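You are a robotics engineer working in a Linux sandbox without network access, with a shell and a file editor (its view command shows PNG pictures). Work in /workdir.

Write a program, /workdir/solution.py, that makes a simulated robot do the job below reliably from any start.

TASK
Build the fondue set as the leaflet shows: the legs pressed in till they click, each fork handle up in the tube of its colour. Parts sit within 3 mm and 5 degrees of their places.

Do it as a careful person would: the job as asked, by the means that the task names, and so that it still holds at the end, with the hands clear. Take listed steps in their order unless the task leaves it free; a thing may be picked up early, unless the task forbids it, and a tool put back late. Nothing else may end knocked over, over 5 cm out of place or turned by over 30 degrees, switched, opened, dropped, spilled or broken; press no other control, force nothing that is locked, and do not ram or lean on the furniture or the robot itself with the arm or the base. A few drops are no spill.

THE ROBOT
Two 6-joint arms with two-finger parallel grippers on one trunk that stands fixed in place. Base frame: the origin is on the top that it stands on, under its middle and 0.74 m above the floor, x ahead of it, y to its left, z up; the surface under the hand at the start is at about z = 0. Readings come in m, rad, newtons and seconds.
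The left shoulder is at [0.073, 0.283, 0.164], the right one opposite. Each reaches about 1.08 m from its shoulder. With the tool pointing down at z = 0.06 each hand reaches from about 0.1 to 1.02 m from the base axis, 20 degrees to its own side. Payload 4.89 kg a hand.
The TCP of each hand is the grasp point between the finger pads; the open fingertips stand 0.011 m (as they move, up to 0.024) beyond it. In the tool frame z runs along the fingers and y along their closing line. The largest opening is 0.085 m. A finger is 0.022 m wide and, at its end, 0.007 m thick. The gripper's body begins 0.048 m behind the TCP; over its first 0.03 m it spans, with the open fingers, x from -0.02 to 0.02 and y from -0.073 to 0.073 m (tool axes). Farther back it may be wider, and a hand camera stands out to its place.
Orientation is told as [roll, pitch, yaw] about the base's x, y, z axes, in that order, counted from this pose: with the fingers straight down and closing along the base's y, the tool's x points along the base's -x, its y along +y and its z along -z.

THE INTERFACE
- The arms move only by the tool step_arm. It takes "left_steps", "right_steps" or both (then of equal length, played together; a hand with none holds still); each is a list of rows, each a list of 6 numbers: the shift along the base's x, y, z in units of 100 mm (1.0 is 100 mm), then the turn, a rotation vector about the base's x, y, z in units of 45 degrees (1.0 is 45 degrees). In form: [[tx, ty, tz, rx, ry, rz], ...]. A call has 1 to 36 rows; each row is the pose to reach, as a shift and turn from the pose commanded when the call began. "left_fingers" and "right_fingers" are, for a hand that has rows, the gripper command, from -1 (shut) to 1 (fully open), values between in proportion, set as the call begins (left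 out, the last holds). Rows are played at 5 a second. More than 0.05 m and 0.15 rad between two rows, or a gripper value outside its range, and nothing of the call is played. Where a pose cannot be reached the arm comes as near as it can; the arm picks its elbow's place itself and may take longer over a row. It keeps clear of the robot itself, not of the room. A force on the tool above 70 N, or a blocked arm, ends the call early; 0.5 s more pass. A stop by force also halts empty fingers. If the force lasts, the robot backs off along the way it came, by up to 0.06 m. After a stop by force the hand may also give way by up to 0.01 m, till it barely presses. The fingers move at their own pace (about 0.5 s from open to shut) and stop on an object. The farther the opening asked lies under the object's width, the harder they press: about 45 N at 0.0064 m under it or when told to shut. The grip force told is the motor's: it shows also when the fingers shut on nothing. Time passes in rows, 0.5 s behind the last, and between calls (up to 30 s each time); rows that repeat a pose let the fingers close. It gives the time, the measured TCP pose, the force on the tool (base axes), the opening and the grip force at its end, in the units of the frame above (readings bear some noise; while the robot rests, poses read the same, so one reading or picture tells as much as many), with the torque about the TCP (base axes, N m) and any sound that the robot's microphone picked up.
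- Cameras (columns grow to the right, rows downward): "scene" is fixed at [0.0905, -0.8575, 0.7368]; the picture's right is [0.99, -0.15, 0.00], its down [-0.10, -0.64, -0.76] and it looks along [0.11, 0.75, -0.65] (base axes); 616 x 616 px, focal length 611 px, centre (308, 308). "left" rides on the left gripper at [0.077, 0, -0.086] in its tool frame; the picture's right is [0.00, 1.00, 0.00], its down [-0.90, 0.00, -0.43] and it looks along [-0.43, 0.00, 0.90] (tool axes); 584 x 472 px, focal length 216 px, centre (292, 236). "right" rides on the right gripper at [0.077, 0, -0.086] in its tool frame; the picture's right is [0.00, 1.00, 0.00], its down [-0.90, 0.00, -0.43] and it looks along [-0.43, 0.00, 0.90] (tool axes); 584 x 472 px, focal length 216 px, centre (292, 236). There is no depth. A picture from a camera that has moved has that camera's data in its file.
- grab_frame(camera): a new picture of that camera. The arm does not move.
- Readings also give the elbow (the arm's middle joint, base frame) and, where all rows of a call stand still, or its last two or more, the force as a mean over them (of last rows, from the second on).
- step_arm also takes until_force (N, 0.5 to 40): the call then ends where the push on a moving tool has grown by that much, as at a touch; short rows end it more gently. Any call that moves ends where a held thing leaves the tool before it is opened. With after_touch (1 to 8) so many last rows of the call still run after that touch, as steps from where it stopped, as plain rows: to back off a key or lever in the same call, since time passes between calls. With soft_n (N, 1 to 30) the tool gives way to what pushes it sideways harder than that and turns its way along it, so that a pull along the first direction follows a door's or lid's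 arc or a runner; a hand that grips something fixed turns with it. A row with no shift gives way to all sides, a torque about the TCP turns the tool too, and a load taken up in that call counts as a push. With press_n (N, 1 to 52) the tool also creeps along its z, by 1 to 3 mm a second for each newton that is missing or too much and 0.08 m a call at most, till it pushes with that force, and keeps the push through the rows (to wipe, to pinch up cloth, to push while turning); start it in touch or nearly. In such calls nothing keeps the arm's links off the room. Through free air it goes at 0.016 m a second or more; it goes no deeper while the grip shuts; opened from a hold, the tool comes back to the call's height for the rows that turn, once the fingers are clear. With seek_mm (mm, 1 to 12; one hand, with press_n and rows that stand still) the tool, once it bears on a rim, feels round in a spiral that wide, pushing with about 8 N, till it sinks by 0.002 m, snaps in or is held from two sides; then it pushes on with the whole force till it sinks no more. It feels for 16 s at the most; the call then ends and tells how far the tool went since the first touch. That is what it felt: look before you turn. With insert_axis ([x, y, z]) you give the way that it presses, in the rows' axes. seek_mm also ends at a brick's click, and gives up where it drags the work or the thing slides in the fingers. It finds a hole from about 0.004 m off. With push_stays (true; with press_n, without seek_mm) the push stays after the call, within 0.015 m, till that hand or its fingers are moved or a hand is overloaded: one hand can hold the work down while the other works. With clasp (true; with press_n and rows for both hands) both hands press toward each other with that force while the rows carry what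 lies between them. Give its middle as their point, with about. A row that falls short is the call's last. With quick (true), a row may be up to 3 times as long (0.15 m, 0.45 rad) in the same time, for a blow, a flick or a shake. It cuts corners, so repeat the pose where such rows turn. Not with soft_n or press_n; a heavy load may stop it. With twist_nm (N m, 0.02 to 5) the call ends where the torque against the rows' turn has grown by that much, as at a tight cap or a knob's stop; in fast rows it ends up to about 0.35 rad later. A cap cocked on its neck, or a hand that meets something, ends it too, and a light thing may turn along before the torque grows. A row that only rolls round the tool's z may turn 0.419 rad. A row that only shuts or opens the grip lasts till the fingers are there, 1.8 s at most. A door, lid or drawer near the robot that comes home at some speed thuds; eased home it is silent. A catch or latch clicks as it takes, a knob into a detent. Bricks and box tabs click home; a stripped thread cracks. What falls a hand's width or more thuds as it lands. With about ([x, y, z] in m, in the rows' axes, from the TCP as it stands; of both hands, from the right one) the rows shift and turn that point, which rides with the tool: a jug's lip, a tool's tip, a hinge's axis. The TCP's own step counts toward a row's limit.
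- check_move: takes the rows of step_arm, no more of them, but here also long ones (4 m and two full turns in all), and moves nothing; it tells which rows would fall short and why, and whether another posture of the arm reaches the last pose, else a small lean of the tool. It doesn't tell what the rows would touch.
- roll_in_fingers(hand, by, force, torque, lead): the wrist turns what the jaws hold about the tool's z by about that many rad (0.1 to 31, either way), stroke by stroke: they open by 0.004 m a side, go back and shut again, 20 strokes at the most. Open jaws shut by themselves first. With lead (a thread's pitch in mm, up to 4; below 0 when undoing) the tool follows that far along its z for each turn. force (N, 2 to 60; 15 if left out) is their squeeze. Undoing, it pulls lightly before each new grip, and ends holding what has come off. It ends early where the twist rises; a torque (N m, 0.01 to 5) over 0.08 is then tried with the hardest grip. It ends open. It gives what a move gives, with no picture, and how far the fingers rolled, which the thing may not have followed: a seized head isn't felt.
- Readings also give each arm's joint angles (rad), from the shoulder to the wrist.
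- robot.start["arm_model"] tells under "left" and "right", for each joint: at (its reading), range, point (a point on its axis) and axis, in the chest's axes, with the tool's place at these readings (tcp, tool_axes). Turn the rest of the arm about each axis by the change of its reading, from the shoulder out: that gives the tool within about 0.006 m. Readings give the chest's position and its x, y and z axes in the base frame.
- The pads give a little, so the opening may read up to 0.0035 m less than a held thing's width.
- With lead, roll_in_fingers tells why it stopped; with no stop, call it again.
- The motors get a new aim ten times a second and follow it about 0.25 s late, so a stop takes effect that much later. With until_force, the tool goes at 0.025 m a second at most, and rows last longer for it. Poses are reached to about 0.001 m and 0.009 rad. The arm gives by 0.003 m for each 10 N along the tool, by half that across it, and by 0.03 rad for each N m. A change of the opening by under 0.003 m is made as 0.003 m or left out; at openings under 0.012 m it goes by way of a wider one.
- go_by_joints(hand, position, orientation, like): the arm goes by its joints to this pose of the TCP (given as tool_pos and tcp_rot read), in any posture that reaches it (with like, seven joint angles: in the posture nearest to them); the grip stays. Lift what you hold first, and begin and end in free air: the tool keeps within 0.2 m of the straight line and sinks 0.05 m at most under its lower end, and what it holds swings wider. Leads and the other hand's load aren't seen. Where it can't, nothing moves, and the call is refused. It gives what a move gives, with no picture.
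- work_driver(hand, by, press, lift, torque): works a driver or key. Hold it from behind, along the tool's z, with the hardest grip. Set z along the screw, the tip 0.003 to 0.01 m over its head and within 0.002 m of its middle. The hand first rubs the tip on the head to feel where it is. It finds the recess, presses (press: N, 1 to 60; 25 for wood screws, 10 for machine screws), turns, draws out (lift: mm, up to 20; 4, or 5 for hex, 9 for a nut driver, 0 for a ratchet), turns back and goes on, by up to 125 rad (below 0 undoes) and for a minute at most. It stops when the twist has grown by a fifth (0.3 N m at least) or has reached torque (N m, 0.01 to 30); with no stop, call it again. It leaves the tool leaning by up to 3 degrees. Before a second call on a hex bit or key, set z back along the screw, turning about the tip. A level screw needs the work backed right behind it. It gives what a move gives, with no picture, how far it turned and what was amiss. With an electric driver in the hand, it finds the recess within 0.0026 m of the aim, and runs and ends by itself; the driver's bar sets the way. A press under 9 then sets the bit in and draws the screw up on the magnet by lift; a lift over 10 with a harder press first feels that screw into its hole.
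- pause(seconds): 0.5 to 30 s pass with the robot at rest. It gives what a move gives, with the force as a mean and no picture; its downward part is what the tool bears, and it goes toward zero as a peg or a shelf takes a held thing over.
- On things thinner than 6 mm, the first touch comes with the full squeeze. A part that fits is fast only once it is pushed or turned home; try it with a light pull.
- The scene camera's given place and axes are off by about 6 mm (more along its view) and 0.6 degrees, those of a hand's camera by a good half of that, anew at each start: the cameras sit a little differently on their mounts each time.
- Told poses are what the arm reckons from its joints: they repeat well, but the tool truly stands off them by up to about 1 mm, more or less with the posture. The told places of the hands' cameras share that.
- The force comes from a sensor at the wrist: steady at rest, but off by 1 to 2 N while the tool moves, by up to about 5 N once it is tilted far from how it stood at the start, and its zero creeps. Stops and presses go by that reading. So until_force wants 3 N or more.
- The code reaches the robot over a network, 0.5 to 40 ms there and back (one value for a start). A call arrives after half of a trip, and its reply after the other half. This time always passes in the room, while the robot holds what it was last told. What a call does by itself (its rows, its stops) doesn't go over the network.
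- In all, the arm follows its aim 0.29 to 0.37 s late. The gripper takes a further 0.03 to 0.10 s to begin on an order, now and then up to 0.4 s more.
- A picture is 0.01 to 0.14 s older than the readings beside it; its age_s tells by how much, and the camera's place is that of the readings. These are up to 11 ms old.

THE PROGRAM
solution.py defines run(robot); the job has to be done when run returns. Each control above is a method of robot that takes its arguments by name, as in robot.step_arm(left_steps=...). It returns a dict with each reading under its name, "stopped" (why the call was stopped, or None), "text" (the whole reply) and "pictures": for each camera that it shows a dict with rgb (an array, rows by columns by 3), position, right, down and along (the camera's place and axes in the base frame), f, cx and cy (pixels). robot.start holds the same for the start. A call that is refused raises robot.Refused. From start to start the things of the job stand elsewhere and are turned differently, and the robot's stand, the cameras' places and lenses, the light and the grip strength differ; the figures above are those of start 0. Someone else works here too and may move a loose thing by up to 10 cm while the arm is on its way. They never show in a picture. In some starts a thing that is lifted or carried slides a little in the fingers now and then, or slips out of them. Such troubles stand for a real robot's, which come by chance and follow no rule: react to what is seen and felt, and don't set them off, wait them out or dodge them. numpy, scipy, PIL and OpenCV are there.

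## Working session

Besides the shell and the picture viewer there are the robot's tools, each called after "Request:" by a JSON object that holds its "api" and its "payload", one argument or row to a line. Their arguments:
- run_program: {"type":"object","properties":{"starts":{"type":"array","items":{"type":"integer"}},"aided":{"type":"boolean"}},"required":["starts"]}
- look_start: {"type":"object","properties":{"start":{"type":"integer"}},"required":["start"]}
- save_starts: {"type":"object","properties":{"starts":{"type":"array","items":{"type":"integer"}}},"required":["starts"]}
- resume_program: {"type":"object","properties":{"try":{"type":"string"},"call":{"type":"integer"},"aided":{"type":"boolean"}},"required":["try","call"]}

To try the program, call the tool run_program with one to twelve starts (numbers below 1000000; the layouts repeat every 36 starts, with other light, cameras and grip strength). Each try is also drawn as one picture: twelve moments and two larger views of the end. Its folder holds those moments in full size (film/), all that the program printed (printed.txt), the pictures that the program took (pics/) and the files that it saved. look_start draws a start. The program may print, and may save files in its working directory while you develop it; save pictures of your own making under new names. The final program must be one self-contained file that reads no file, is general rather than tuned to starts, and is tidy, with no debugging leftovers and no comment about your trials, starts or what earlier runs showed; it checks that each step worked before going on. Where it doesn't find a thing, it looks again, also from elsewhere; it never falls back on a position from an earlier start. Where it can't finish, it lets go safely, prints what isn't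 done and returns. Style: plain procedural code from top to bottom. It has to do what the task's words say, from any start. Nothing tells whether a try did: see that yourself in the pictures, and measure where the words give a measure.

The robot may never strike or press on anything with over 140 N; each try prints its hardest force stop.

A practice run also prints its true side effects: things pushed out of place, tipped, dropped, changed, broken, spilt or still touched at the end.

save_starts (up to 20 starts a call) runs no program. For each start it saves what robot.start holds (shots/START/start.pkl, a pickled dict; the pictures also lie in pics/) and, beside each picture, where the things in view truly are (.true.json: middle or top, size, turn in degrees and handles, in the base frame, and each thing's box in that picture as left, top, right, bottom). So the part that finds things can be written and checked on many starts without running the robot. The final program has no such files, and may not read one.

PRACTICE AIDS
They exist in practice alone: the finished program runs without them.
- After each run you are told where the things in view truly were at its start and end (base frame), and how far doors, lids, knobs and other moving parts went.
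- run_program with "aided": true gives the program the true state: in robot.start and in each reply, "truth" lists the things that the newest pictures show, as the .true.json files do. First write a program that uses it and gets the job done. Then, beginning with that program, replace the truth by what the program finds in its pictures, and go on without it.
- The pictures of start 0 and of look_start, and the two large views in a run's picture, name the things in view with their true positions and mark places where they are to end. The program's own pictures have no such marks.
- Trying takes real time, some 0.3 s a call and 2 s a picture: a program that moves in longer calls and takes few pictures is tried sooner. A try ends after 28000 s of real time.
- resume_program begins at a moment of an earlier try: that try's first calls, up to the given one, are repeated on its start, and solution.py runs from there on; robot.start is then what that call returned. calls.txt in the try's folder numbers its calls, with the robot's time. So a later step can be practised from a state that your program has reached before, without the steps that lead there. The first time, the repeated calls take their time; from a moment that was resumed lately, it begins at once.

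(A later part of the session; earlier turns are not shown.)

```bash
cd /workdir; cat dev/src/30_plan.py dev/src/40_move.py dev/src/60_grasp.py
```

```text
# ---------------------------------------------------------------- clearance and routes

CRUISING_HEIGHT = 0.24


def table_blocks(without=()):
    blocks = [block for name, pose in state["where"].items() if name not in without for block in blocks_of(name, pose)]
    return np.array(blocks + [[0, 0, 0, 2, 2, 0, 0]])


def posture_now(hand):
    return postures_of(hand, state["aim"][hand])[0]


def body_of(hand, posture):
    return np.concatenate(arm_balls(skeleton(hand, posture), FULL_GAP), 1)[0]


def clearance(hand, postures, gap, load=None, touching=(), other=None):
    """The room left round the arm in each posture: for the arm as a whole, and for the hand among the things.

    load is (name, its pose in the tool frame). touching names the things that hand and load may touch.
    other is the other arm's posture; without it only that arm's base counts.
    """
    arm = skeleton(hand, np.nan_to_num(postures))
    near, middle, far = arm_balls(arm, gap)
    carried = (load[0],) if load else ()
    among_things = block_gaps(far, table_blocks(carried + tuple(touching)))
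    if load:
        load_balls = balls_at(arm["poses"] @ load[1], balls_of(kind_of(load[0])))
        far = np.concatenate([far, load_balls], 1)
        if not touching:
            among_things = np.minimum(among_things, block_gaps(load_balls, table_blocks(carried)))
    others = body_of(OTHER[hand], posture_now(OTHER[hand]) if other is None else other)
    whole = np.concatenate([near, middle, far], 1)
    links = np.concatenate([shoulder_balls(arm), near[:, 10:], middle], 1)
    room = np.min([block_gaps(links, table_blocks(carried)) - 0.002, ball_gaps(whole, TRUNK) - 0.008,
                   ball_gaps(far, near) - 0.008, ball_gaps(far[:, 13:], middle) - 0.008,
                   ball_gaps(whole, others[:5] if other is None else others) - 0.02], 0)
    return np.where(arm["allowed"] & np.isfinite(postures).all(-1).reshape(-1), room, -1.0), among_things


def between(corners):
    """Postures along straight pieces through these postures, finely spaced."""
    pieces = []
    for a, b in zip(corners, corners[1:]):
        change = abs(b - a)
        way = np.linalg.norm([change[0] * (max(a[1], b[1]) + 0.15), change[1], change[2]]) + 0.25 * change[3:5].sum()
        pieces.append(np.linspace(a, b, int(max(way / 0.021, change[[0, 3, 4, 5]].sum() / 0.13)) + 2)[1:])
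    return np.concatenate([[corners[0]]] + pieces)


def find_route(hand, start, goal, gap, load=None, other=None):
    """Postures from start to goal, as low as the things on the table allow; None if there is no way."""
    (low, high), top = free_swing(hand), max(start[2], goal[2])
    if load is None and abs(goal - start)[:2].max() > 0.06:
        top = max(top, CRUISING_HEIGHT)
    if not low <= goal[0] <= high:
        return None
    for height in top + np.array([0.0, 0.04, 0.09, 0.15, 0.22, 0.3]):
        for limits in ((0.0, 1.0), (0.3, 0.72), (0.3, 0.4)):
            aloft = np.array([start, goal])
            aloft[:, 1], aloft[:, 2] = np.clip(aloft[:, 1], *limits), height
            route = between([start, *aloft, goal])
            room, among_things = clearance(hand, route, gap, load, other=other)
            arm_is_clear = room[1:].min() >= min(0, max(room[0], -0.03)) - 1e-4
            if arm_is_clear and among_things.min() >= min(0.02, *among_things[[0, -1]]) - 0.001:
                return route
    return None


def free_swing(hand, margin=0.0):
    """How far the first joint can turn before the shoulder meets something, less a margin where there is room."""
    now = posture_now(hand)[0]
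    if not state["where"]:
        return now - 0.002, now + 0.002
    swings = np.append(np.arange(-2.84, 2.85, 0.02), now)
    postures = np.array([[swing, 0.5, 0.4, 0, np.pi / 2, 0] for swing in swings])
    gaps = block_gaps(shoulder_balls(skeleton(hand, postures)), table_blocks(state["held"]))
    blocked = swings[(gaps < min(0.002, gaps[-1] - 0.0002)) & (abs(swings - now) > 0.02)]
    low, high = max([-2.85, *blocked[blocked < now]]), min([2.85, *blocked[blocked > now]])
    margin = min(margin, (high - low) / 2)
    return low + margin, high - margin


def waiting_postures(hand):
    """Raised postures in which an arm can wait, the handiest first."""
    now = posture_now(hand)
    swings = np.unique(np.clip(np.radians(np.arange(-150, 151, 15)), *free_swing(hand, 0.12)))
    postures = np.array([[swing, reach, height, 0, np.pi / 2, np.clip(now[5], -1.5, 1.5)] for swing in swings
                         for reach, height in ((0.36, 0.36), (0.52, 0.42), (0.22, 0.5), (0.2, 0.64))])
    return postures[np.argsort(abs(postures[:, 0] + 0.5) + 0.3 * abs(postures[:, 0] - now[0]) + 3 * postures[:, 2])]


def plan_trip(hand, stops):
    """Plans a visit to each stop in turn; a stop is (poses, finger gap, load), reached at its first pose.

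    Gives the route on which the other arm makes room (None if it needn't) and the route to the first stop.
    """
    other, start = OTHER[hand], posture_now(hand)
    routes, swept = [], []
    for poses, gap, load in stops:
        work = postures_of(hand, poses)
        if not np.isfinite(work).all():
            return None
        route = find_route(hand, routes[-1][-1] if routes else start, work[0], gap, load)
        if route is None:
            return None
        routes.append(route)
        arm = skeleton(hand, np.concatenate([route[2::2], work]))
        balls = arm_balls(arm, gap) + ([balls_at(arm["poses"] @ load[1], balls_of(kind_of(load[0])))] if load else [])
        swept.append(np.concatenate(balls, 1).reshape(-1, 4))
    swept, route = np.concatenate(swept), routes[0]

    def room_beside(posture):
        return ball_gaps(body_of(other, posture)[5:], swept)

    if room_beside(posture_now(other)) > 0.06:
        return None, route
    waiting = waiting_postures(other)
    waiting = waiting[clearance(other, waiting, FULL_GAP)[0] > 0]
    rooms = np.minimum([room_beside(posture) for posture in waiting], 0.08)
    for k in np.argsort(-rooms, kind="stable")[:6]:
        if rooms[k] > max(0.02, room_beside(posture_now(other)) + 0.005):
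            aside = find_route(other, posture_now(other), waiting[k], FULL_GAP, other=start)
            if aside is not None:
                return aside, route
    return (None, route) if room_beside(posture_now(other)) > 0.02 else None


# ---------------------------------------------------------------- moving

def tool_pose(hand):
    reading = state["reading"]
    pose = shift(*reading[hand + "_tool_pos"])
    pose[:3, :3] = Rotation.from_euler("xyz", reading[hand + "_tcp_rot"]).as_matrix()
    return pose @ DOWNWARD


def gap_of(hand):
    return state["reading"][hand + "_finger_gap"]


def rows_for(hand, poses):
    start = state["aim"][hand]
    return [[float(v) for v in (*(pose[:3, 3] - start[:3, 3]) * 10, *turn_between(start, pose) / (np.pi / 4))]
            for pose in poses]


def blend(a, b, share):
    pose = shift(*(a[:3, 3] + share * (b[:3, 3] - a[:3, 3])))
    pose[:3, :3] = Rotation.from_rotvec(share * turn_between(a, b)).as_matrix() @ a[:3, :3]
    return pose


def play(hand, poses, gap=None, **options):
    """One step_arm call through these poses; tells whether the hand got to the last one."""
    options[hand + "_steps"] = rows_for(hand, poses)
    if gap is not None:
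        options[hand + "_fingers"] = float(np.clip(2 * gap / FULL_GAP - 1, -1, 1))
    try:
        reply = state["reading"] = state["robot"].step_arm(**options)
    except state["robot"].Refused:
        return False
    sounds = [text for text in reply["text"].splitlines() if text.startswith("heard")]
    state["clicks"] += sum("snap" in sound or "click" in sound for sound in sounds)
    measured = tool_pose(hand)
    arrived = (not reply["stopped"] and np.linalg.norm(measured[:3, 3] - poses[-1][:3, 3]) < 0.004
               and np.linalg.norm(turn_between(measured, poses[-1])) < 0.05)
    state["aim"][hand] = blend(poses[-1], measured, 0.4) if arrived and "press_n" not in options else measured
    return arrived


def straight(hand, goal, step=0.03, rest=0, **options):
    """Moves the tool along a straight line, by at most step in each row."""
    start = state["aim"][hand]
    count = max(np.linalg.norm(goal[:3, 3] - start[:3, 3]) / step, np.linalg.norm(turn_between(start, goal)) / 0.1, 1)
    count = min(int(np.ceil(count)), 36 - rest)
    return play(hand, [blend(start, goal, k / count) for k in range(1, count + 1)] + [goal] * rest, **options)


def rise(hand, height, **options):
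    return straight(hand, raised(state["aim"][hand], height), **options)


def follow(hand, route, gap=None):
    """Moves the arm along a route of postures and lets it come to rest."""
    poses = list(skeleton(hand, route)["poses"])
    rows, last = [], state["aim"][hand]
    for pose, following in zip(poses, poses[1:]):
        way, angle = np.linalg.norm(following[:3, 3] - last[:3, 3]), np.linalg.norm(turn_between(last, following))
        if way > 0.044 or angle > 0.135:
            rows.append(pose)
            last = pose
    rows += [poses[-1]] * 2
    # A fallen part may lie close to things whose places are only roughly known, so the way down to it is felt out.
    care = {"until_force": 12} if state["fallen"] and not state["held"] and route[-1][2] < CRUISING_HEIGHT else {}
    chunks = np.array_split(np.arange(len(rows)), -(-len(rows) // 21))
    return all(play(hand, [rows[k] for k in chunk], gap, **care) for chunk in chunks)


def take_trip(hand, trip, gap=None):
    if trip is None or (trip[0] is not None and not follow(OTHER[hand], trip[0])):
        return False
    return follow(hand, trip[1], gap)


def travel(hand, poses, gap=None, load=None):
    """Takes the hand to the first of these poses, after the other arm has made room for all of them."""
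    return take_trip(hand, plan_trip(hand, [(poses, gap_of(hand) if load else FULL_GAP, load)]), gap)


def set_fingers(hand, gap):
    play(hand, [state["aim"][hand]] * 4, gap)


def faces_forward(hand):
    """Whether the arm neither reaches back over its shoulder nor has its wrist flipped, as all plans assume."""
    _, reach, _, _, fifth, _ = posture_at(state["reading"][hand + "_joint angles"])
    return reach > 0 and fifth > 0


def unfold(hand):
    """Brings the arm to face forward, in short hops high up that spare its first joint; tells whether that worked."""
    if faces_forward(hand):
        return True
    rise(hand, 0.15)
    swing, lift, _, bend, wrist, fifth, sixth = state["reading"][hand + "_joint angles"]
    aloft = [swing, -0.2, 0.0, 1.25, max(wrist + 1.05 - lift - bend, -1.0), fifth, sixth]
    for joints in np.linspace(aloft, [swing, -0.2, 0.0, 1.25, 1.05, np.pi / 2, 0.0], 4):
        pose = skeleton(hand, posture_at(joints))["poses"][0] @ DOWNWARD
        angles = Rotation.from_matrix(pose[:3, :3]).as_euler("xyz")
        try:
            state["reading"] = state["robot"].go_by_joints(hand=hand, position=pose[:3, 3].tolist(),
                                                           orientation=angles.tolist(), like=joints.tolist())
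        except state["robot"].Refused:
            continue
        state["aim"][hand] = tool_pose(hand)
    return faces_forward(hand)


# ---------------------------------------------------------------- choosing a grasp

# For each kind: the width between the pads, the opening on the way in, the height of the fingertips over the
# part's underside, the level distance of the grasp from its axis, and the lifts at pick-up and over its place.
GRIP = {"cup": (0.056, 0.070, 0.0115, 0.0, 0.08, 0.075), "tin": (0.047, 0.064, 0.023, 0.0, 0.08, 0.07),
        "crown": (0.056, 0.070, 0.003, 0.0, 0.08, 0.06), "leg": (0.014, 0.034, 0.058, 0.0, 0.07, 0.06),
        "ring": (0.021, 0.040, 0.0015, 0.066, 0.10, 0.04), "pot": (0.005, 0.030, 0.040, 0.0648, 0.09, 0.06),
        "fork": (0.013, 0.042, 0.150, 0.0, 0.07, 0.09)}
TOUCHING = {"tin": ("cup",), "crown": ("tin", "cup"), "pot": ("ring",)}
TILTS = np.radians([0, 12, -12, 24, -24, 36, -36])
CAMERA_PLACE = np.array([0.077, 0.0, -0.086, 1.0])


def tool_on(kind, yaw, tilt):
    """The tool's pose in the frame of an upright part that it grips, at this yaw and tilt about its closing line."""
    width, _, tips, offset = GRIP[kind][:4]
    height = tips + fingertip_reach(width) * np.cos(tilt)
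    if kind not in ("leg", "fork", "pot"):
        height += 0.011 * abs(np.sin(tilt))
    return turn("z", yaw) @ shift(0, offset, height) @ turn("y", tilt) @ DOWNWARD


def grasps_on(kind):
    """All the grasps worth trying on an upright part, each with a cost."""
    grasps = []
    for tilt in TILTS:
        if abs(tilt) > 0.45 and kind in ("crown", "ring") or abs(tilt) > 0.3 and kind == "ring":
            continue
        # The pot's wall has 32 flats; gripped between two of them, it would turn as the pads close.
        for yaw in np.radians(np.arange(0, 360, 11.25 if kind == "pot" else 15)):
            if kind == "pot" and abs(np.cos(yaw)) < 0.45:
                continue
            grasp = tool_on(kind, yaw, tilt)
            if kind in ("ring", "pot"):
                grasps.append((shift(*(-2 * grasp[:2, 3])) @ grasp, 6 * abs(tilt)))
            grasps.append((grasp, 6 * abs(tilt)))
    return grasps


def side_grasp(kind, along, angle):
    """A grasp on a lying rod, at this angle from its top end, with the pads' lowest corners just under its axis."""
    corner = shift(0.011 if angle < 1.6 else -0.011, 0, -fingertip_reach(GRIP[kind][0]))
    return shift(0.005, 0, along) @ turn("y", -angle) @ DOWNWARD @ corner


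def side_grasps(kind, stays_lying):
    """Grasps on a lying rod, each with a cost; to stand the rod up, the tool comes in on a slant from its top end."""
    places = [(along, 20 * abs(along - BULK[kind] - 0.015)) for along in BULK[kind] + np.arange(-0.025, 0.036, 0.01)]
    if not stays_lying:
        return [(side_grasp(kind, along, angle), cost + 3 * abs(angle - 0.8))
                for along, cost in places if along > 0.045 for angle in np.radians(np.arange(30, 63, 8))]
    if kind == "fork":
        places += [(along, 4 - 20 * along) for along in np.arange(0.03, STEM_TOP - 0.02, 0.014)]
    return [(side_grasp(kind, along, angle) @ turn("z", roll), cost + 3 * abs(angle - 1.6) + (roll > 0))
            for along, cost in places for angle in np.radians([90, 75, 105, 55, 125]) for roll in (0, np.pi)]


def width_at(name, grasp):
    """The width that the pads close on."""
    by_stem = name in FORKS and apply(grasp, [0, 0, 0.02])[2] < STEM_TOP - 0.005
    return STEM_WIDTH if by_stem else GRIP[kind_of(name)][0]


def drawn_out(name, tool):
    """The pose of the tool that grips a fallen rod, once it has drawn the rod clear of the ring, pot and trunk."""
    where = state["where"]
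    if name not in RODS or not lying(where[name]):
        return tool
    cover = [block for part in ("ring", "pot") if part in state["aboard"] for block in blocks_of(part, where[part])]
    cover, balls = cover + [TRUNK_BLOCK], balls_at(where[name][None], balls_of(kind_of(name)))[0]
    balls = balls[balls[:, 2] < SEAT["ring"]]
    covered = balls[block_gaps(balls[:, None], cover) < 0.003]
    if not len(covered):
        return tool
    way = unit(where[name][:3, 2] * [1, 1, 0])
    way *= np.sign(way @ (tool[:3, 3] - covered[:, :3].mean(0)))
    shifts = np.array([shift(*length * way) for length in np.arange(0.0, 0.2, 0.01)])
    return shifts[np.argmax(block_gaps(balls_at(shifts, balls), cover) > 0.003)] @ tool


def tumbled_grasps(kind, pose, target):
    """Grasps on a drum that is on its side or upside down, each with a cost; slanting ones give it a quarter turn."""
    middle = np.pi / 4 if abs(lean_of(pose) - lean_of(target)) > 0.8 else 0.0 if upside_down(pose) else np.pi / 2
    near_tips = shift(z=0.008 - fingertip_reach(GRIP[kind][0]))
    centre = shift(z=0.017 if middle == np.pi / 4 else 0.012)
    grasps = [(centre @ turn("y", -middle - change) @ DOWNWARD @ near_tips @ turn("z", roll), 3 * abs(change))
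              for change in np.radians([0, 10, -10]) for roll in (0, np.pi)]
    if not upside_down(pose):
        return grasps
    return [(spin @ shift(z=SIZE[kind][1]) @ turn("x", np.pi) @ grasp, cost)
            for spin in same_looking(kind)[::2] for grasp, cost in grasps]


def same_looking(kind):
    """The turns about its axis that leave a part as it was."""
    count = {"ring": 3, "pot": 2}.get(kind, 24)
    return [turn("z", 2 * np.pi * k / count) for k in range(count)]


def pose_costs(hand, poses, lift, gap, load, touching):
    """How awkward it is to come down to each of these tool poses; infinite where it can't be done."""
    low, high = free_swing(hand)
    cost = np.zeros(len(poses))
    for height in (0.0, lift):
        postures = postures_of(hand, raised(poses, height))
        room, among_things = clearance(hand, postures, gap, load, touching)
        cost += 40 * np.maximum(0.025 - room, 0) + 60 * np.maximum(0.012 - among_things, 0)
        cost += 0.1 * np.nan_to_num(postures[:, 5]) ** 2 / 2 + 4 * np.maximum(np.nan_to_num(postures[:, 1]) - 0.65, 0)
        cost += 10 * np.maximum(0.2 - np.nan_to_num(postures[:, 1]), 0)
        cost[(room < 0) | (among_things < 0) | ~((postures[:, 0] > low) & (postures[:, 0] < high))] = np.inf
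    return cost


def best_release(hand, name, in_tool, target):
    """The tool poses that put a held part at the target, as (cost, pose), the best first."""
    kind = kind_of(name)
    spins = [np.eye(4)] if name in RODS and lying(target) else same_looking(kind)
    poses = np.array([target @ spin @ inverse(in_tool) for spin in spins])
    costs = pose_costs(hand, poses, GRIP[kind][5], GRIP[kind][1], (name, in_tool), TOUCHING.get(kind, ()) + (name,))
    return [(costs[k], poses[k]) for k in np.argsort(costs) if np.isfinite(costs[k])]


def view_costs(name, hand, tools):
    """Extra costs of tool poses at a part: for a hidden foot, a lean that the pads leave, and a grasp used before."""
    pose, costs = state["where"][name], 8 * abs(tools[:, 2, 1])
    if name not in state["fallen"]:
        sight = ball_row(tools[:, :3] @ CAMERA_PLACE, raised(pose, 0.035)[None, :3, 3], 14, 0.005)[:, :-3]
        costs += 2.0 * (block_gaps(sight, table_blocks((name,))) < 0) + 40 * abs(tools[:, :2, 0] @ pose[:2, 2])
    for tried_hand, tried in state["tried"][name]:
        near = np.exp(-np.linalg.norm(tools[:, :2, 3] - tried[:2, 3], axis=1) / 0.015) if lying(pose) else 1.0
        costs += 1.5 * near * np.maximum(tools[:, :3, 0] @ tried[:3, 0], 0) ** 2 * (1 + (hand == tried_hand))
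    return costs


def opening_for(name):
    """The fingers' opening on the way in; beside a lying rod there may be little room."""
    return 0.022 if name in RODS and lying(state["where"][name]) else GRIP[kind_of(name)][1]


def choose_grasp(name, target):
    """The hand, the grasp (in the part's frame) and the trip with which the part can be taken to the target."""
    kind, where = kind_of(name), stance(name, state["where"][name])
    width, _, _, _, lift, over = GRIP[kind]
    if not lying(where):
        grasps = grasps_on(kind)
    else:
        grasps = side_grasps(kind, lying(target)) if name in RODS else tumbled_grasps(kind, where, target)
    picks, shortlist, touching = np.array([where @ grasp for grasp, _ in grasps]), [], TOUCHING.get(kind, ()) + (name,)
    for hand in HANDS:
        costs = pose_costs(hand, picks, lift, opening_for(name), None, touching) + view_costs(name, hand, picks)
        if name in RODS and lying(where):
            drawn = np.array([drawn_out(name, raised(pick, 0.01)) for pick in picks])
            costs += 0.2 * pose_costs(hand, drawn, lift - 0.01, width, None, touching)
        costs += [extra + 5 * (hand not in state["calibrated"]) for _, extra in grasps]
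        options, releases = [], {}
        for k in np.argsort(costs)[:np.isfinite(costs).sum()]:
            if len(options) > 8 and costs[k] > min(option[0] for option in options):
                break
            grasp = grasps[k][0]
            key = k if kind in ("ring", "pot") or lying(where) else round(grasp[2, 0], 3)
            if key not in releases:
                releases[key] = best_release(hand, name, inverse(grasp), target)
            options += [(costs[k] + cost, hand, grasp, pose) for cost, pose in releases[key][:1]]
        shortlist += sorted(options, key=lambda option: option[0])[:12:2]
    for _, hand, grasp, release in sorted(shortlist, key=lambda option: option[0]):
        pick = where @ grasp
        trip = plan_trip(hand, [([raised(pick, lift), pick], opening_for(name), None),
                                ([raised(drawn_out(name, pick), lift)], width, None),
                                ([raised(release, over), release], width, (name, inverse(grasp)))])
        if trip is not None:
            return hand, grasp, trip
    return None


def resting_pose(kind, quarters):
    """How a part rests on the table when it is tipped over by this many quarter turns."""
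    radius, height = SIZE[kind]
    return shift(z=radius if quarters == 1 else height / 2) @ turn("y", quarters * np.pi / 2) @ shift(z=-height / 2)


def has_way_on(name, spot):
    """Whether the part could go on from this spot: to its place or, if tumbled, a quarter turn nearer to upright."""
    origin, state["where"][name] = state["where"][name], spot
    righted = shift(*spot[:2, 3]) @ resting_pose(kind_of(name), int(upside_down(spot)))
    choice = choose_grasp(name, righted if name not in RODS and lying(spot) else target_of(name))
    state["where"][name] = origin
    return choice is not None


def choose_stopover(name):
    """A clear spot on the table from which an awkwardly placed part can go on, and the grasp to get it there."""
    kind, origin = kind_of(name), state["where"][name]
    quarters = lying(origin) * (1 + upside_down(origin))
    for rest in [1] if name in RODS else sorted({max(quarters - 1, 0), quarters}):
        spots = np.array([flat_pose(x, y, yaw) @ resting_pose(kind, rest)
                          for x, y, _ in grid((0.18, -0.42), (0.46, 0.42), 0.07)
                          for yaw in np.radians(np.arange(0, 360, 45))])
        rooms = block_gaps(balls_at(spots, balls_of(kind)), table_blocks((name,))[:-1])
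        ways = np.linalg.norm(spots[:, :3, 3] - origin[:3, 3], axis=1)
        merits = np.minimum(rooms, 0.08) - 0.04 * ways - 0.1 * abs(spots[:, 0, 3] - 0.32)
        merits += 0.02 * np.random.default_rng(len(state["tried"][name])).random(len(spots))
        for k in [k for k in np.argsort(-merits) if rooms[k] > 0.03][:30]:
            choice = choose_grasp(name, spots[k])
            if choice and has_way_on(name, spots[k]):
                return choice, spots[k]
    return None, None
```

Request:
{"api": "run_program", "payload": {
  "starts": [400,401,402,404,405,406,407,408,409,410,411,412],
  "aided": true
}}

```text
start 400: the program ran to its end; ended at 890 s after 539 calls; force stops 0; side effects: none; picture: runs/040_start400/film.png
truly, at the start (base frame, m): basalt board middle [0.345, 0.065, 0.036], turned -92.0 degrees; burner cup middle [0.057, -0.181, 0.012], turned 34.0 degrees; fuel tin middle [0.13, 0.026, 0.016], turned -143.0 degrees; flame crown middle [0.114, -0.281, 0.009], turned -173.0 degrees; stand ring middle [0.329, 0.353, 0.005], turned -52.0 degrees; enamel caquelon middle [0.362, -0.194, 0.035], turned 75.0 degrees; green dipping fork middle [0.282, 0.517, 0.101], turned -94.0 degrees; blue dipping fork middle [0.337, 0.513, 0.101], turned -94.0 degrees; yellow dipping fork middle [0.391, 0.51, 0.101], turned -94.0 degrees; red dipping fork middle [0.446, 0.506, 0.101], turned -94.0 degrees; stand leg middle [0.163, 0.259, 0.057], turned 92.0 degrees; stand leg middle [0.165, 0.204, 0.057], turned 92.0 degrees; stand leg middle [0.167, 0.149, 0.057], turned 92.0 degrees; leg rack middle [0.165, 0.204, 0.016], turned -88.0 degrees; leaflet middle [0.648, 0.165, 0.133], turned -87.0 degrees; fork rack middle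 [0.364, 0.511, 0.016], turned -4.0 degrees
truly, at the end (base frame, m): basalt board middle [0.345, 0.065, 0.036], turned -92.0 degrees; stand ring middle [0.345, 0.064, 0.109], turned -92.0 degrees; enamel caquelon middle [0.344, 0.064, 0.137], turned 87.0 degrees; green dipping fork middle [0.42, 0.167, 0.109], turned -172.0 degrees; blue dipping fork middle [0.269, -0.038, 0.109], turned 178.0 degrees; yellow dipping fork middle [0.412, -0.043, 0.109], turned -155.0 degrees; red dipping fork middle [0.276, 0.172, 0.109], turned -156.0 degrees; stand leg middle [0.314, 0.123, 0.065], turned 135.0 degrees; leg rack middle [0.165, 0.204, 0.016], turned -88.0 degrees
The fondue set is built.

start 401: the program ran to its end; ended at 1483 s after 880 calls; force stops 0; side effects: none; picture: runs/040_start401/film.png
truly, at the start (base frame, m): basalt board middle [0.353, 0.154, 0.036], turned -84.0 degrees; burner cup middle [0.159, 0.074, 0.012], turned -73.0 degrees; fuel tin middle [0.156, -0.122, 0.016], turned 170.0 degrees; flame crown middle [0.162, -0.231, 0.009], turned 113.0 degrees; stand ring middle [0.384, 0.405, 0.005], turned 5.0 degrees; enamel caquelon middle [0.359, -0.199, 0.035], turned -93.0 degrees; green dipping fork middle [0.167, 0.576, 0.101], turned -73.0 degrees; blue dipping fork middle [0.22, 0.592, 0.101], turned -73.0 degrees; yellow dipping fork middle [0.272, 0.608, 0.101], turned -73.0 degrees; red dipping fork middle [0.325, 0.625, 0.101], turned -73.0 degrees; stand leg middle [0.238, 0.459, 0.057], turned 89.0 degrees; stand leg middle [0.238, 0.404, 0.057], turned 89.0 degrees; stand leg middle [0.237, 0.349, 0.057], turned 89.0 degrees; leaflet middle [0.615, 0.195, 0.133], turned -82.0 degrees; fork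 rack middle [0.246, 0.6, 0.016], turned 17.0 degrees
truly, at the end (base frame, m): basalt board middle [0.353, 0.154, 0.036], turned -84.0 degrees; burner cup middle [0.353, 0.154, 0.028], turned -52.0 degrees; flame crown middle [0.352, 0.154, 0.049], turned 164.0 degrees; stand ring middle [0.353, 0.154, 0.109], turned -85.0 degrees; enamel caquelon middle [0.354, 0.155, 0.137], turned -85.0 degrees; green dipping fork middle [0.414, 0.266, 0.109], turned -141.0 degrees; blue dipping fork middle [0.294, 0.041, 0.109], turned 170.0 degrees; yellow dipping fork middle [0.435, 0.056, 0.109], turned -174.0 degrees; red dipping fork middle [0.271, 0.252, 0.109], turned -141.0 degrees; stand leg middle [0.315, 0.208, 0.065], turned 79.0 degrees; leaflet middle [0.615, 0.195, 0.133], turned -82.0 degrees; leg rack middle [0.237, 0.404, 0.016], turned -91.0 degrees
The fondue set is built.

start 402: the program ran to its end; ended at 892 s after 516 calls; force stops 0; side effects: none; picture: runs/040_start402/film.png
truly, at the start (base frame, m): basalt board middle [0.236, 0.027, 0.036], turned 101.0 degrees; burner cup middle [0.452, -0.064, 0.012], turned -113.0 degrees; fuel tin middle [0.363, -0.389, 0.016], turned 174.0 degrees; flame crown middle [0.253, -0.4, 0.009], turned -9.0 degrees; stand ring middle [0.437, 0.276, 0.005], turned -165.0 degrees; enamel caquelon middle [0.394, -0.234, 0.035], turned -180.0 degrees; green dipping fork middle [0.327, 0.478, 0.101], turned -106.0 degrees; blue dipping fork middle [0.38, 0.462, 0.101], turned -106.0 degrees; yellow dipping fork middle [0.433, 0.447, 0.101], turned -106.0 degrees; red dipping fork middle [0.486, 0.431, 0.101], turned -106.0 degrees; stand leg middle [0.214, 0.348, 0.057], turned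 85.0 degrees; stand leg middle [0.209, 0.294, 0.057], turned 85.0 degrees; stand leg middle [0.204, 0.239, 0.057], turned 85.0 degrees; leg rack middle [0.209, 0.294, 0.016], turned -95.0 degrees; fork rack middle [0.406, 0.455, 0.016], turned -16.0 degrees; leaflet middle [0.656, 0.068, 0.133], turned -92.0 degrees
truly, at the end (base frame, m): basalt board middle [0.236, 0.027, 0.036], turned 101.0 degrees; stand ring middle [0.236, 0.027, 0.109], turned 101.0 degrees; enamel caquelon middle [0.237, 0.027, 0.137], turned -79.0 degrees; green dipping fork middle [0.186, -0.091, 0.109], turned 146.0 degrees; blue dipping fork middle [0.285, 0.144, 0.109], turned -169.0 degrees; yellow dipping fork middle [0.144, 0.115, 0.109], turned 169.0 degrees; red dipping fork middle [0.326, -0.062, 0.109], turned -170.0 degrees; fork rack middle [0.405, 0.455, 0.016], turned -16.0 degrees; leg rack middle [0.209, 0.294, 0.016], turned -95.0 degrees
The fondue set is built.

start 404: the program ran to its end; ended at 999 s after 557 calls; force stops 0; side effects: none; picture: runs/040_start404/film.png
truly, at the start (base frame, m): basalt board middle [0.349, 0.103, 0.036], turned 180.0 degrees; burner cup middle [0.131, -0.031, 0.012], turned 106.0 degrees; fuel tin middle [0.315, -0.276, 0.016], turned -79.0 degrees; stand ring middle [0.342, 0.331, 0.005], turned -75.0 degrees; enamel caquelon middle [0.39, -0.108, 0.035], turned 156.0 degrees; green dipping fork middle [0.335, 0.485, 0.101], turned -82.0 degrees; blue dipping fork middle [0.39, 0.493, 0.101], turned -82.0 degrees; yellow dipping fork middle [0.444, 0.5, 0.101], turned -82.0 degrees; red dipping fork middle [0.499, 0.507, 0.101], turned -82.0 degrees; stand leg middle [0.118, 0.269, 0.057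], turned 118.0 degrees; stand leg middle [0.142, 0.22, 0.057], turned 116.0 degrees; stand leg middle [0.166, 0.17, 0.057], turned 116.0 degrees; leaflet middle [0.644, 0.089, 0.133], turned -86.0 degrees; fork rack middle [0.417, 0.496, 0.016], turned 8.0 degrees; leg rack middle [0.142, 0.22, 0.016], turned -64.0 degrees
truly, at the end (base frame, m): basalt board middle [0.349, 0.103, 0.036], turned 180.0 degrees; burner cup middle [0.349, 0.103, 0.028], turned -126.0 degrees; flame crown middle [0.349, 0.103, 0.049], turned 5.0 degrees; stand ring middle [0.349, 0.102, 0.109], turned -61.0 degrees; enamel caquelon middle [0.349, 0.103, 0.137], turned 180.0 degrees; green dipping fork middle [0.454, 0.03, 0.109], turned -157.0 degrees; blue dipping fork middle [0.244, 0.176, 0.109], turned -145.0 degrees; yellow dipping fork middle [0.244, 0.031, 0.109], turned -171.0 degrees; red dipping fork middle [0.455, 0.174, 0.109], turned -127.0 degrees; stand leg middle [0.292, 0.136, 0.065], turned 102.0 degrees; stand leg middle [0.407, 0.136, 0.065], turned 84.0 degrees; stand leg middle [0.349, 0.037, 0.065], turned 99.0 degrees; fork rack middle [0.417, 0.495, 0.016], turned 8.0 degrees
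The fondue set is built.

start 405: the program ran to its end; ended at 744 s after 399 calls; force stops 0; side effects: none; picture: runs/040_start405/film.png
truly, at the start (base frame, m): basalt board middle [0.213, -0.118, 0.036], turned 167.0 degrees; burner cup middle [0.436, -0.15, 0.012], turned -32.0 degrees; fuel tin middle [0.188, -0.337, 0.016], turned -49.0 degrees; flame crown middle [0.257, -0.451, 0.009], turned 20.0 degrees; stand ring middle [0.378, 0.158, 0.005], turned 121.0 degrees; enamel caquelon middle [0.455, -0.416, 0.035], turned 172.0 degrees; green dipping fork middle [0.322, 0.362, 0.101], turned -104.0 degrees; blue dipping fork middle [0.376, 0.349, 0.101], turned -104.0 degrees; yellow dipping fork middle [0.429, 0.335, 0.101], turned -104.0 degrees; red dipping fork middle [0.483, 0.322, 0.101], turned -104.0 degrees; stand leg middle [0.173, 0.182, 0.057], turned 110.0 degrees; stand leg middle [0.191, 0.13, 0.057], turned 110.0 degrees; stand leg middle [0.21, 0.078, 0.057], turned 110.0 degrees; fork rack middle [0.402, 0.342, 0.016], turned -14.0 degrees; leaflet middle [0.647, -0.003, 0.133], turned -88.0 degrees
truly, at the end (base frame, m): basalt board middle [0.213, -0.118, 0.036], turned 167.0 degrees; burner cup middle [0.213, -0.118, 0.028], turned -14.0 degrees; flame crown middle [0.213, -0.118, 0.049], turned 67.0 degrees; stand ring middle [0.213, -0.117, 0.109], turned 47.0 degrees; enamel caquelon middle [0.214, -0.117, 0.137], turned 166.0 degrees; green dipping fork middle [0.298, -0.212, 0.109], turned 178.0 degrees; blue dipping fork middle [0.127, -0.023, 0.109], turned 180.0 degrees; yellow dipping fork middle [0.094, -0.163, 0.109], turned 167.0 degrees; red dipping fork middle [0.332, -0.071,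 0.109], turned -147.0 degrees; stand leg middle [0.276, -0.099, 0.065], turned 82.0 degrees; stand leg middle [0.165, -0.072, 0.065], turned 98.0 degrees; stand leg middle [0.198, -0.182, 0.065], turned 83.0 degrees; leg rack middle [0.191, 0.13, 0.016], turned -70.0 degrees
The fondue set is built.

start 406: the program ran to its end; ended at 1429 s after 676 calls; force stops 0; side effects: none; picture: runs/040_start406/film.png
truly, at the start (base frame, m): basalt board middle [0.392, 0.066, 0.036], turned -108.0 degrees; burner cup middle [0.12, 0.017, 0.012], turned 91.0 degrees; fuel tin middle [0.234, -0.186, 0.016], turned 64.0 degrees; flame crown middle [0.237, -0.302, 0.009], turned -142.0 degrees; stand ring middle [0.412, 0.323, 0.005], turned 77.0 degrees; enamel caquelon middle [0.421, -0.195, 0.035], turned -99.0 degrees; green dipping fork middle [0.181, 0.505, 0.101], turned -92.0 degrees; blue dipping fork middle [0.236, 0.502, 0.101], turned -92.0 degrees; yellow dipping fork middle [0.291, 0.5, 0.101], turned -92.0 degrees; red dipping fork middle [0.346, 0.498, 0.101], turned -92.0 degrees; stand leg middle [0.156, 0.311, 0.057], turned 121.0 degrees; stand leg middle [0.184, 0.264, 0.057], turned 121.0 degrees; stand leg middle [0.213, 0.216, 0.057], turned 121.0 degrees; leaflet middle [0.652, 0.106, 0.133], turned -91.0 degrees
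truly, at the end (base frame, m): basalt board middle [0.392, 0.066, 0.036], turned -108.0 degrees; burner cup middle [0.392, 0.066, 0.028], turned -151.0 degrees; flame crown middle [0.391, 0.067, 0.049], turned -114.0 degrees; stand ring middle [0.392, 0.066, 0.109], turned 12.0 degrees; enamel caquelon middle [0.392, 0.066, 0.137], turned -106.0 degrees; green dipping fork middle [0.443, 0.084, 0.023], turned 43.0 degrees; blue dipping fork middle [0.292, -0.012, 0.109], turned 174.0 degrees; yellow dipping fork middle [0.429, -0.056, 0.109], turned -170.0 degrees; red dipping fork middle [0.354, 0.188, 0.109], turned -153.0 degrees; stand leg middle [0.343, 0.021, 0.065], turned 58.0 degrees; stand leg middle [0.378, 0.13, 0.065], turned 88.0 degrees; stand leg middle [0.455, 0.046, 0.065], turned 104.0 degrees; fork rack middle [0.263, 0.501, 0.016], turned -3.0 degrees; leg rack middle [0.185, 0.264, 0.016], turned -59.0 degrees
EXCEPTION RuntimeError('cap')

start 407: the program ran to its end; ended at 1242 s after 758 calls; force stops 0; side effects: none; picture: runs/040_start407/film.png
truly, at the start (base frame, m): basalt board middle [0.234, -0.059, 0.036], turned -11.0 degrees; burner cup middle [0.244, -0.47, 0.012], turned 168.0 degrees; fuel tin middle [0.457, -0.06, 0.016], turned -8.0 degrees; flame crown middle [0.148, -0.285, 0.009], turned -118.0 degrees; stand ring middle [0.327, 0.2, 0.005], turned 133.0 degrees; enamel caquelon middle [0.313, -0.347, 0.035], turned 0.0 degrees; green dipping fork middle [0.343, 0.363, 0.101], turned -52.0 degrees; blue dipping fork middle [0.386, 0.397, 0.101], turned -52.0 degrees; yellow dipping fork middle [0.429, 0.431, 0.101], turned -52.0 degrees; red dipping fork middle [0.472, 0.465, 0.101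], turned -52.0 degrees; stand leg middle [0.142, 0.212, 0.057], turned 81.0 degrees; stand leg middle [0.134, 0.157, 0.057], turned 81.0 degrees; stand leg middle [0.126, 0.103, 0.057], turned 81.0 degrees; leaflet middle [0.646, -0.054, 0.133], turned -94.0 degrees; fork rack middle [0.408, 0.414, 0.016], turned 38.0 degrees
truly, at the end (base frame, m): basalt board middle [0.234, -0.059, 0.036], turned -11.0 degrees; stand ring middle [0.234, -0.059, 0.109], turned 108.0 degrees; enamel caquelon middle [0.234, -0.059, 0.137], turned -11.0 degrees; green dipping fork middle [0.145, 0.032, 0.109], turned -123.0 degrees; blue dipping fork middle [0.322, -0.151, 0.109], turned -122.0 degrees; yellow dipping fork middle [0.351, -0.009, 0.109], turned -106.0 degrees; red dipping fork middle [0.117, -0.109, 0.109], turned -152.0 degrees; stand leg middle [0.171, -0.08, 0.065], turned 55.0 degrees; stand leg middle [0.247, 0.006, 0.065], turned 56.0 degrees; fork rack middle [0.407, 0.415, 0.016], turned 38.0 degrees
The fondue set is built.

start 408: the program ran to its end; ended at 747 s after 444 calls; force stops 0; side effects: none; picture: runs/040_start408/film.png
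truly, at the start (base frame, m): basalt board middle [0.323, 0.174, 0.036], turned 2.0 degrees; burner cup middle [0.306, -0.209, 0.012], turned -136.0 degrees; fuel tin middle [0.285, -0.097, 0.016], turned 33.0 degrees; flame crown middle [0.083, -0.079, 0.009], turned 163.0 degrees; stand ring middle [0.425, 0.397, 0.005], turned -71.0 degrees; enamel caquelon middle [0.427, -0.063, 0.035], turned -90.0 degrees; green dipping fork middle [0.168, 0.565, 0.101], turned -77.0 degrees; blue dipping fork middle [0.221, 0.578, 0.101], turned -77.0 degrees; yellow dipping fork middle [0.275, 0.59, 0.101], turned -77.0 degrees; red dipping fork middle [0.328, 0.603, 0.101], turned -77.0 degrees; stand leg middle [0.209, 0.456, 0.057], turned 97.0 degrees; stand leg middle [0.215, 0.401, 0.057], turned 97.0 degrees; stand leg middle [0.222, 0.346, 0.057], turned 97.0 degrees; leaflet middle [0.652, 0.23, 0.133], turned -88.0 degrees; leg rack middle [0.215, 0.401, 0.016], turned -83.0 degrees; fork rack middle [0.248, 0.584, 0.016], turned 13.0 degrees
truly, at the end (base frame, m): basalt board middle [0.323, 0.174, 0.036], turned 2.0 degrees; burner cup middle [0.324, 0.174, 0.028], turned -103.0 degrees; flame crown middle [0.324, 0.173, 0.049], turned 105.0 degrees; stand ring middle [0.323, 0.173, 0.109], turned -118.0 degrees; enamel caquelon middle [0.323, 0.174, 0.137], turned 2.0 degrees; green dipping fork middle [0.215, 0.241, 0.109], turned -150.0 degrees; blue dipping fork middle [0.431, 0.105, 0.109], turned -166.0 degrees; yellow dipping fork middle [0.426, 0.25, 0.109], turned -146.0 degrees; red dipping fork middle [0.222, 0.098, 0.109], turned -180.0 degrees; stand leg middle [0.267, 0.139, 0.065], turned 99.0 degrees; stand leg middle [0.321, 0.24, 0.065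], turned 84.0 degrees; leg rack middle [0.215, 0.401, 0.016], turned -83.0 degrees
The fondue set is built.

start 409: the program ran to its end; ended at 469 s after 190 calls; force stops 0; side effects: none; picture: runs/040_start409/film.png
truly, at the start (base frame, m): basalt board middle [0.256, -0.051, 0.036], turned 90.0 degrees; burner cup middle [0.452, 0.004, 0.012], turned -16.0 degrees; fuel tin middle [0.2, -0.519, 0.016], turned -121.0 degrees; flame crown middle [0.136, -0.308, 0.009], turned -141.0 degrees; stand ring middle [0.429, 0.196, 0.005], turned -7.0 degrees; enamel caquelon middle [0.384, -0.352, 0.035], turned 55.0 degrees; green dipping fork middle [0.255, 0.429, 0.101], turned -116.0 degrees; blue dipping fork middle [0.305, 0.405, 0.101], turned -116.0 degrees; yellow dipping fork middle [0.354, 0.381, 0.101], turned -116.0 degrees; red dipping fork middle [0.404, 0.357, 0.101], turned -116.0 degrees; stand leg middle [0.252, 0.23, 0.057], turned 99.0 degrees; stand leg middle [0.261, 0.175, 0.057], turned 99.0 degrees; stand leg middle [0.269, 0.121, 0.057], turned 99.0 degrees; leaflet middle [0.633, -0.095, 0.133], turned -90.0 degrees; fork rack middle [0.33, 0.393, 0.016], turned -26.0 degrees
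truly, at the end (base frame, m): basalt board middle [0.256, -0.051, 0.036], turned 90.0 degrees; burner cup middle [0.257, -0.052, 0.028], turned -1.0 degrees; fuel tin middle [0.257, -0.051, 0.036], turned 149.0 degrees; flame crown middle [0.183, -0.363, 0.009], turned -145.0 degrees; stand ring middle [0.429, 0.196, 0.005], turned -7.0 degrees; enamel caquelon middle [0.384, -0.352, 0.035], turned 55.0 degrees; stand leg middle [0.252, 0.23, 0.057], turned 99.0 degrees; stand leg middle [0.261, 0.175, 0.057], turned 99.0 degrees; stand leg middle [0.269, 0.121, 0.057], turned 99.0 degrees; leg rack middle [0.261, 0.175, 0.016], turned -81.0 degrees
Not done; these parts are not in place: crown, first leg, second leg, third leg, ring, pot, red fork, green fork, blue fork, yellow fork

start 410: the program ran to its end; ended at 863 s after 497 calls; force stops 0; side effects: none; picture: runs/040_start410/film.png
truly, at the start (base frame, m): basalt board middle [0.348, 0.157, 0.036], turned 101.0 degrees; burner cup middle [0.255, -0.151, 0.012], turned 48.0 degrees; fuel tin middle [0.404, -0.274, 0.016], turned 42.0 degrees; flame crown middle [0.16, 0.087, 0.009], turned 76.0 degrees; stand ring middle [0.448, 0.427, 0.005], turned -74.0 degrees; enamel caquelon middle [0.413, -0.09, 0.035], turned -89.0 degrees; green dipping fork middle [0.157, 0.596, 0.101], turned -99.0 degrees; blue dipping fork middle [0.211, 0.588, 0.101], turned -99.0 degrees; yellow dipping fork middle [0.265, 0.579, 0.101], turned -99.0 degrees; red dipping fork middle [0.32, 0.57, 0.101], turned -99.0 degrees; stand leg middle [0.207, 0.457, 0.057], turned 88.0 degrees; stand leg middle [0.205, 0.402, 0.057], turned 88.0 degrees; stand leg middle [0.204, 0.347, 0.057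], turned 88.0 degrees; leaflet middle [0.625, 0.078, 0.133], turned -91.0 degrees; fork rack middle [0.238, 0.583, 0.016], turned -9.0 degrees; leg rack middle [0.205, 0.402, 0.016], turned -92.0 degrees
truly, at the end (base frame, m): basalt board middle [0.348, 0.157, 0.036], turned 101.0 degrees; burner cup middle [0.348, 0.157, 0.028], turned 88.0 degrees; flame crown middle [0.347, 0.158, 0.049], turned 101.0 degrees; stand ring middle [0.348, 0.158, 0.109], turned -139.0 degrees; enamel caquelon middle [0.348, 0.157, 0.137], turned -80.0 degrees; green dipping fork middle [0.296, 0.04, 0.109], turned 107.0 degrees; blue dipping fork middle [0.4, 0.274, 0.109], turned 150.0 degrees; yellow dipping fork middle [0.259, 0.247, 0.109], turned -179.0 degrees; red dipping fork middle [0.438, 0.068, 0.109], turned 165.0 degrees; stand leg middle [0.283, 0.145, 0.065], turned 68.0 degrees; stand leg middle [0.37, 0.219, 0.065], turned 9.0 degrees; leg rack middle [0.206, 0.402, 0.016], turned -91.0 degrees; leaflet middle [0.625, 0.078, 0.133], turned -91.0 degrees
The fondue set is built.

start 411: the program ran to its end; ended at 846 s after 524 calls; force stops 0; side effects: none; picture: runs/040_start411/film.png
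truly, at the start (base frame, m): basalt board middle [0.377, -0.154, 0.036], turned -77.0 degrees; burner cup middle [0.189, -0.21, 0.012], turned -89.0 degrees; fuel tin middle [0.202, -0.082, 0.016], turned 26.0 degrees; flame crown middle [0.112, -0.246, 0.009], turned -6.0 degrees; stand ring middle [0.393, 0.111, 0.005], turned -70.0 degrees; enamel caquelon middle [0.181, -0.6, 0.035], turned -162.0 degrees; green dipping fork middle [0.302, 0.335, 0.101], turned -114.0 degrees; blue dipping fork middle [0.353, 0.313, 0.101], turned -114.0 degrees; yellow dipping fork middle [0.403, 0.29, 0.101], turned -114.0 degrees; red dipping fork middle [0.453, 0.268, 0.101], turned -114.0 degrees; stand leg middle [0.248, 0.167, 0.057], turned 86.0 degrees; stand leg middle [0.244, 0.112, 0.057], turned 86.0 degrees; stand leg middle [0.241, 0.057, 0.057], turned 86.0 degrees; leaflet middle [0.619, -0.099, 0.133], turned -89.0 degrees; fork rack middle [0.378, 0.301, 0.016], turned -24.0 degrees
truly, at the end (base frame, m): basalt board middle [0.377, -0.154, 0.036], turned -77.0 degrees; stand ring middle [0.377, -0.154, 0.109], turned -77.0 degrees; enamel caquelon middle [0.377, -0.153, 0.137], turned -77.0 degrees; green dipping fork middle [0.423, -0.034, 0.109], turned -160.0 degrees; blue dipping fork middle [0.331, -0.271, 0.109], turned -177.0 degrees; yellow dipping fork middle [0.47, -0.239, 0.109], turned -164.0 degrees; red dipping fork middle [0.283, -0.065, 0.109], turned -162.0 degrees; stand leg middle [0.332, -0.105, 0.065], turned 55.0 degrees; stand leg middle [0.357, -0.217, 0.065], turned 40.0 degrees; fork rack middle [0.377, 0.302, 0.016], turned -24.0 degrees; leaflet middle [0.619, -0.099, 0.133], turned -89.0 degrees
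The fondue set is built.

start 412: the program ran to its end; ended at 945 s after 581 calls; force stops 0; side effects: none; picture: runs/040_start412/film.png
truly, at the start (base frame, m): basalt board middle [0.339, -0.093, 0.036], turned -86.0 degrees; burner cup middle [0.208, -0.304, 0.012], turned 39.0 degrees; flame crown middle [0.186, -0.154, 0.009], turned -12.0 degrees; stand ring middle [0.414, 0.157, 0.005], turned -75.0 degrees; enamel caquelon middle [0.396, -0.373, 0.035], turned -87.0 degrees; green dipping fork middle [0.269, 0.319, 0.101], turned -67.0 degrees; blue dipping fork middle [0.321, 0.343, 0.101], turned -67.0 degrees; yellow dipping fork middle [0.37, 0.362, 0.101], turned -67.0 degrees; red dipping fork middle [0.421, 0.383, 0.101], turned -67.0 degrees; stand leg middle [0.185, 0.218, 0.057], turned 99.0 degrees; stand leg middle [0.193, 0.164, 0.057], turned 99.0 degrees; stand leg middle [0.201, 0.109, 0.057], turned 99.0 degrees; leaflet middle [0.646, -0.163, 0.133], turned -88.0 degrees; fork rack middle [0.345, 0.351, 0.016], turned 23.0 degrees
truly, at the end (base frame, m): basalt board middle [0.339, -0.093, 0.036], turned -86.0 degrees; burner cup middle [0.339, -0.092, 0.028], turned 73.0 degrees; flame crown middle [0.339, -0.093, 0.049], turned -22.0 degrees; stand ring middle [0.339, -0.093, 0.109], turned -85.0 degrees; enamel caquelon middle [0.34, -0.093, 0.137], turned -86.0 degrees; green dipping fork middle [0.404, 0.016, 0.109], turned -124.0 degrees; blue dipping fork middle [0.274, -0.204, 0.109], turned -138.0 degrees; yellow dipping fork middle [0.418, -0.193, 0.109], turned -128.0 degrees; red dipping fork middle [0.26, 0.007, 0.109], turned -109.0 degrees; stand leg middle [0.31, -0.152, 0.065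], turned 73.0 degrees; stand leg middle [0.405, -0.088, 0.065], turned 103.0 degrees; leg rack middle [0.193, 0.164, 0.016], turned -81.0 degrees; fork rack middle [0.345, 0.349, 0.016], turned 23.0 degrees
The fondue set is built.
```

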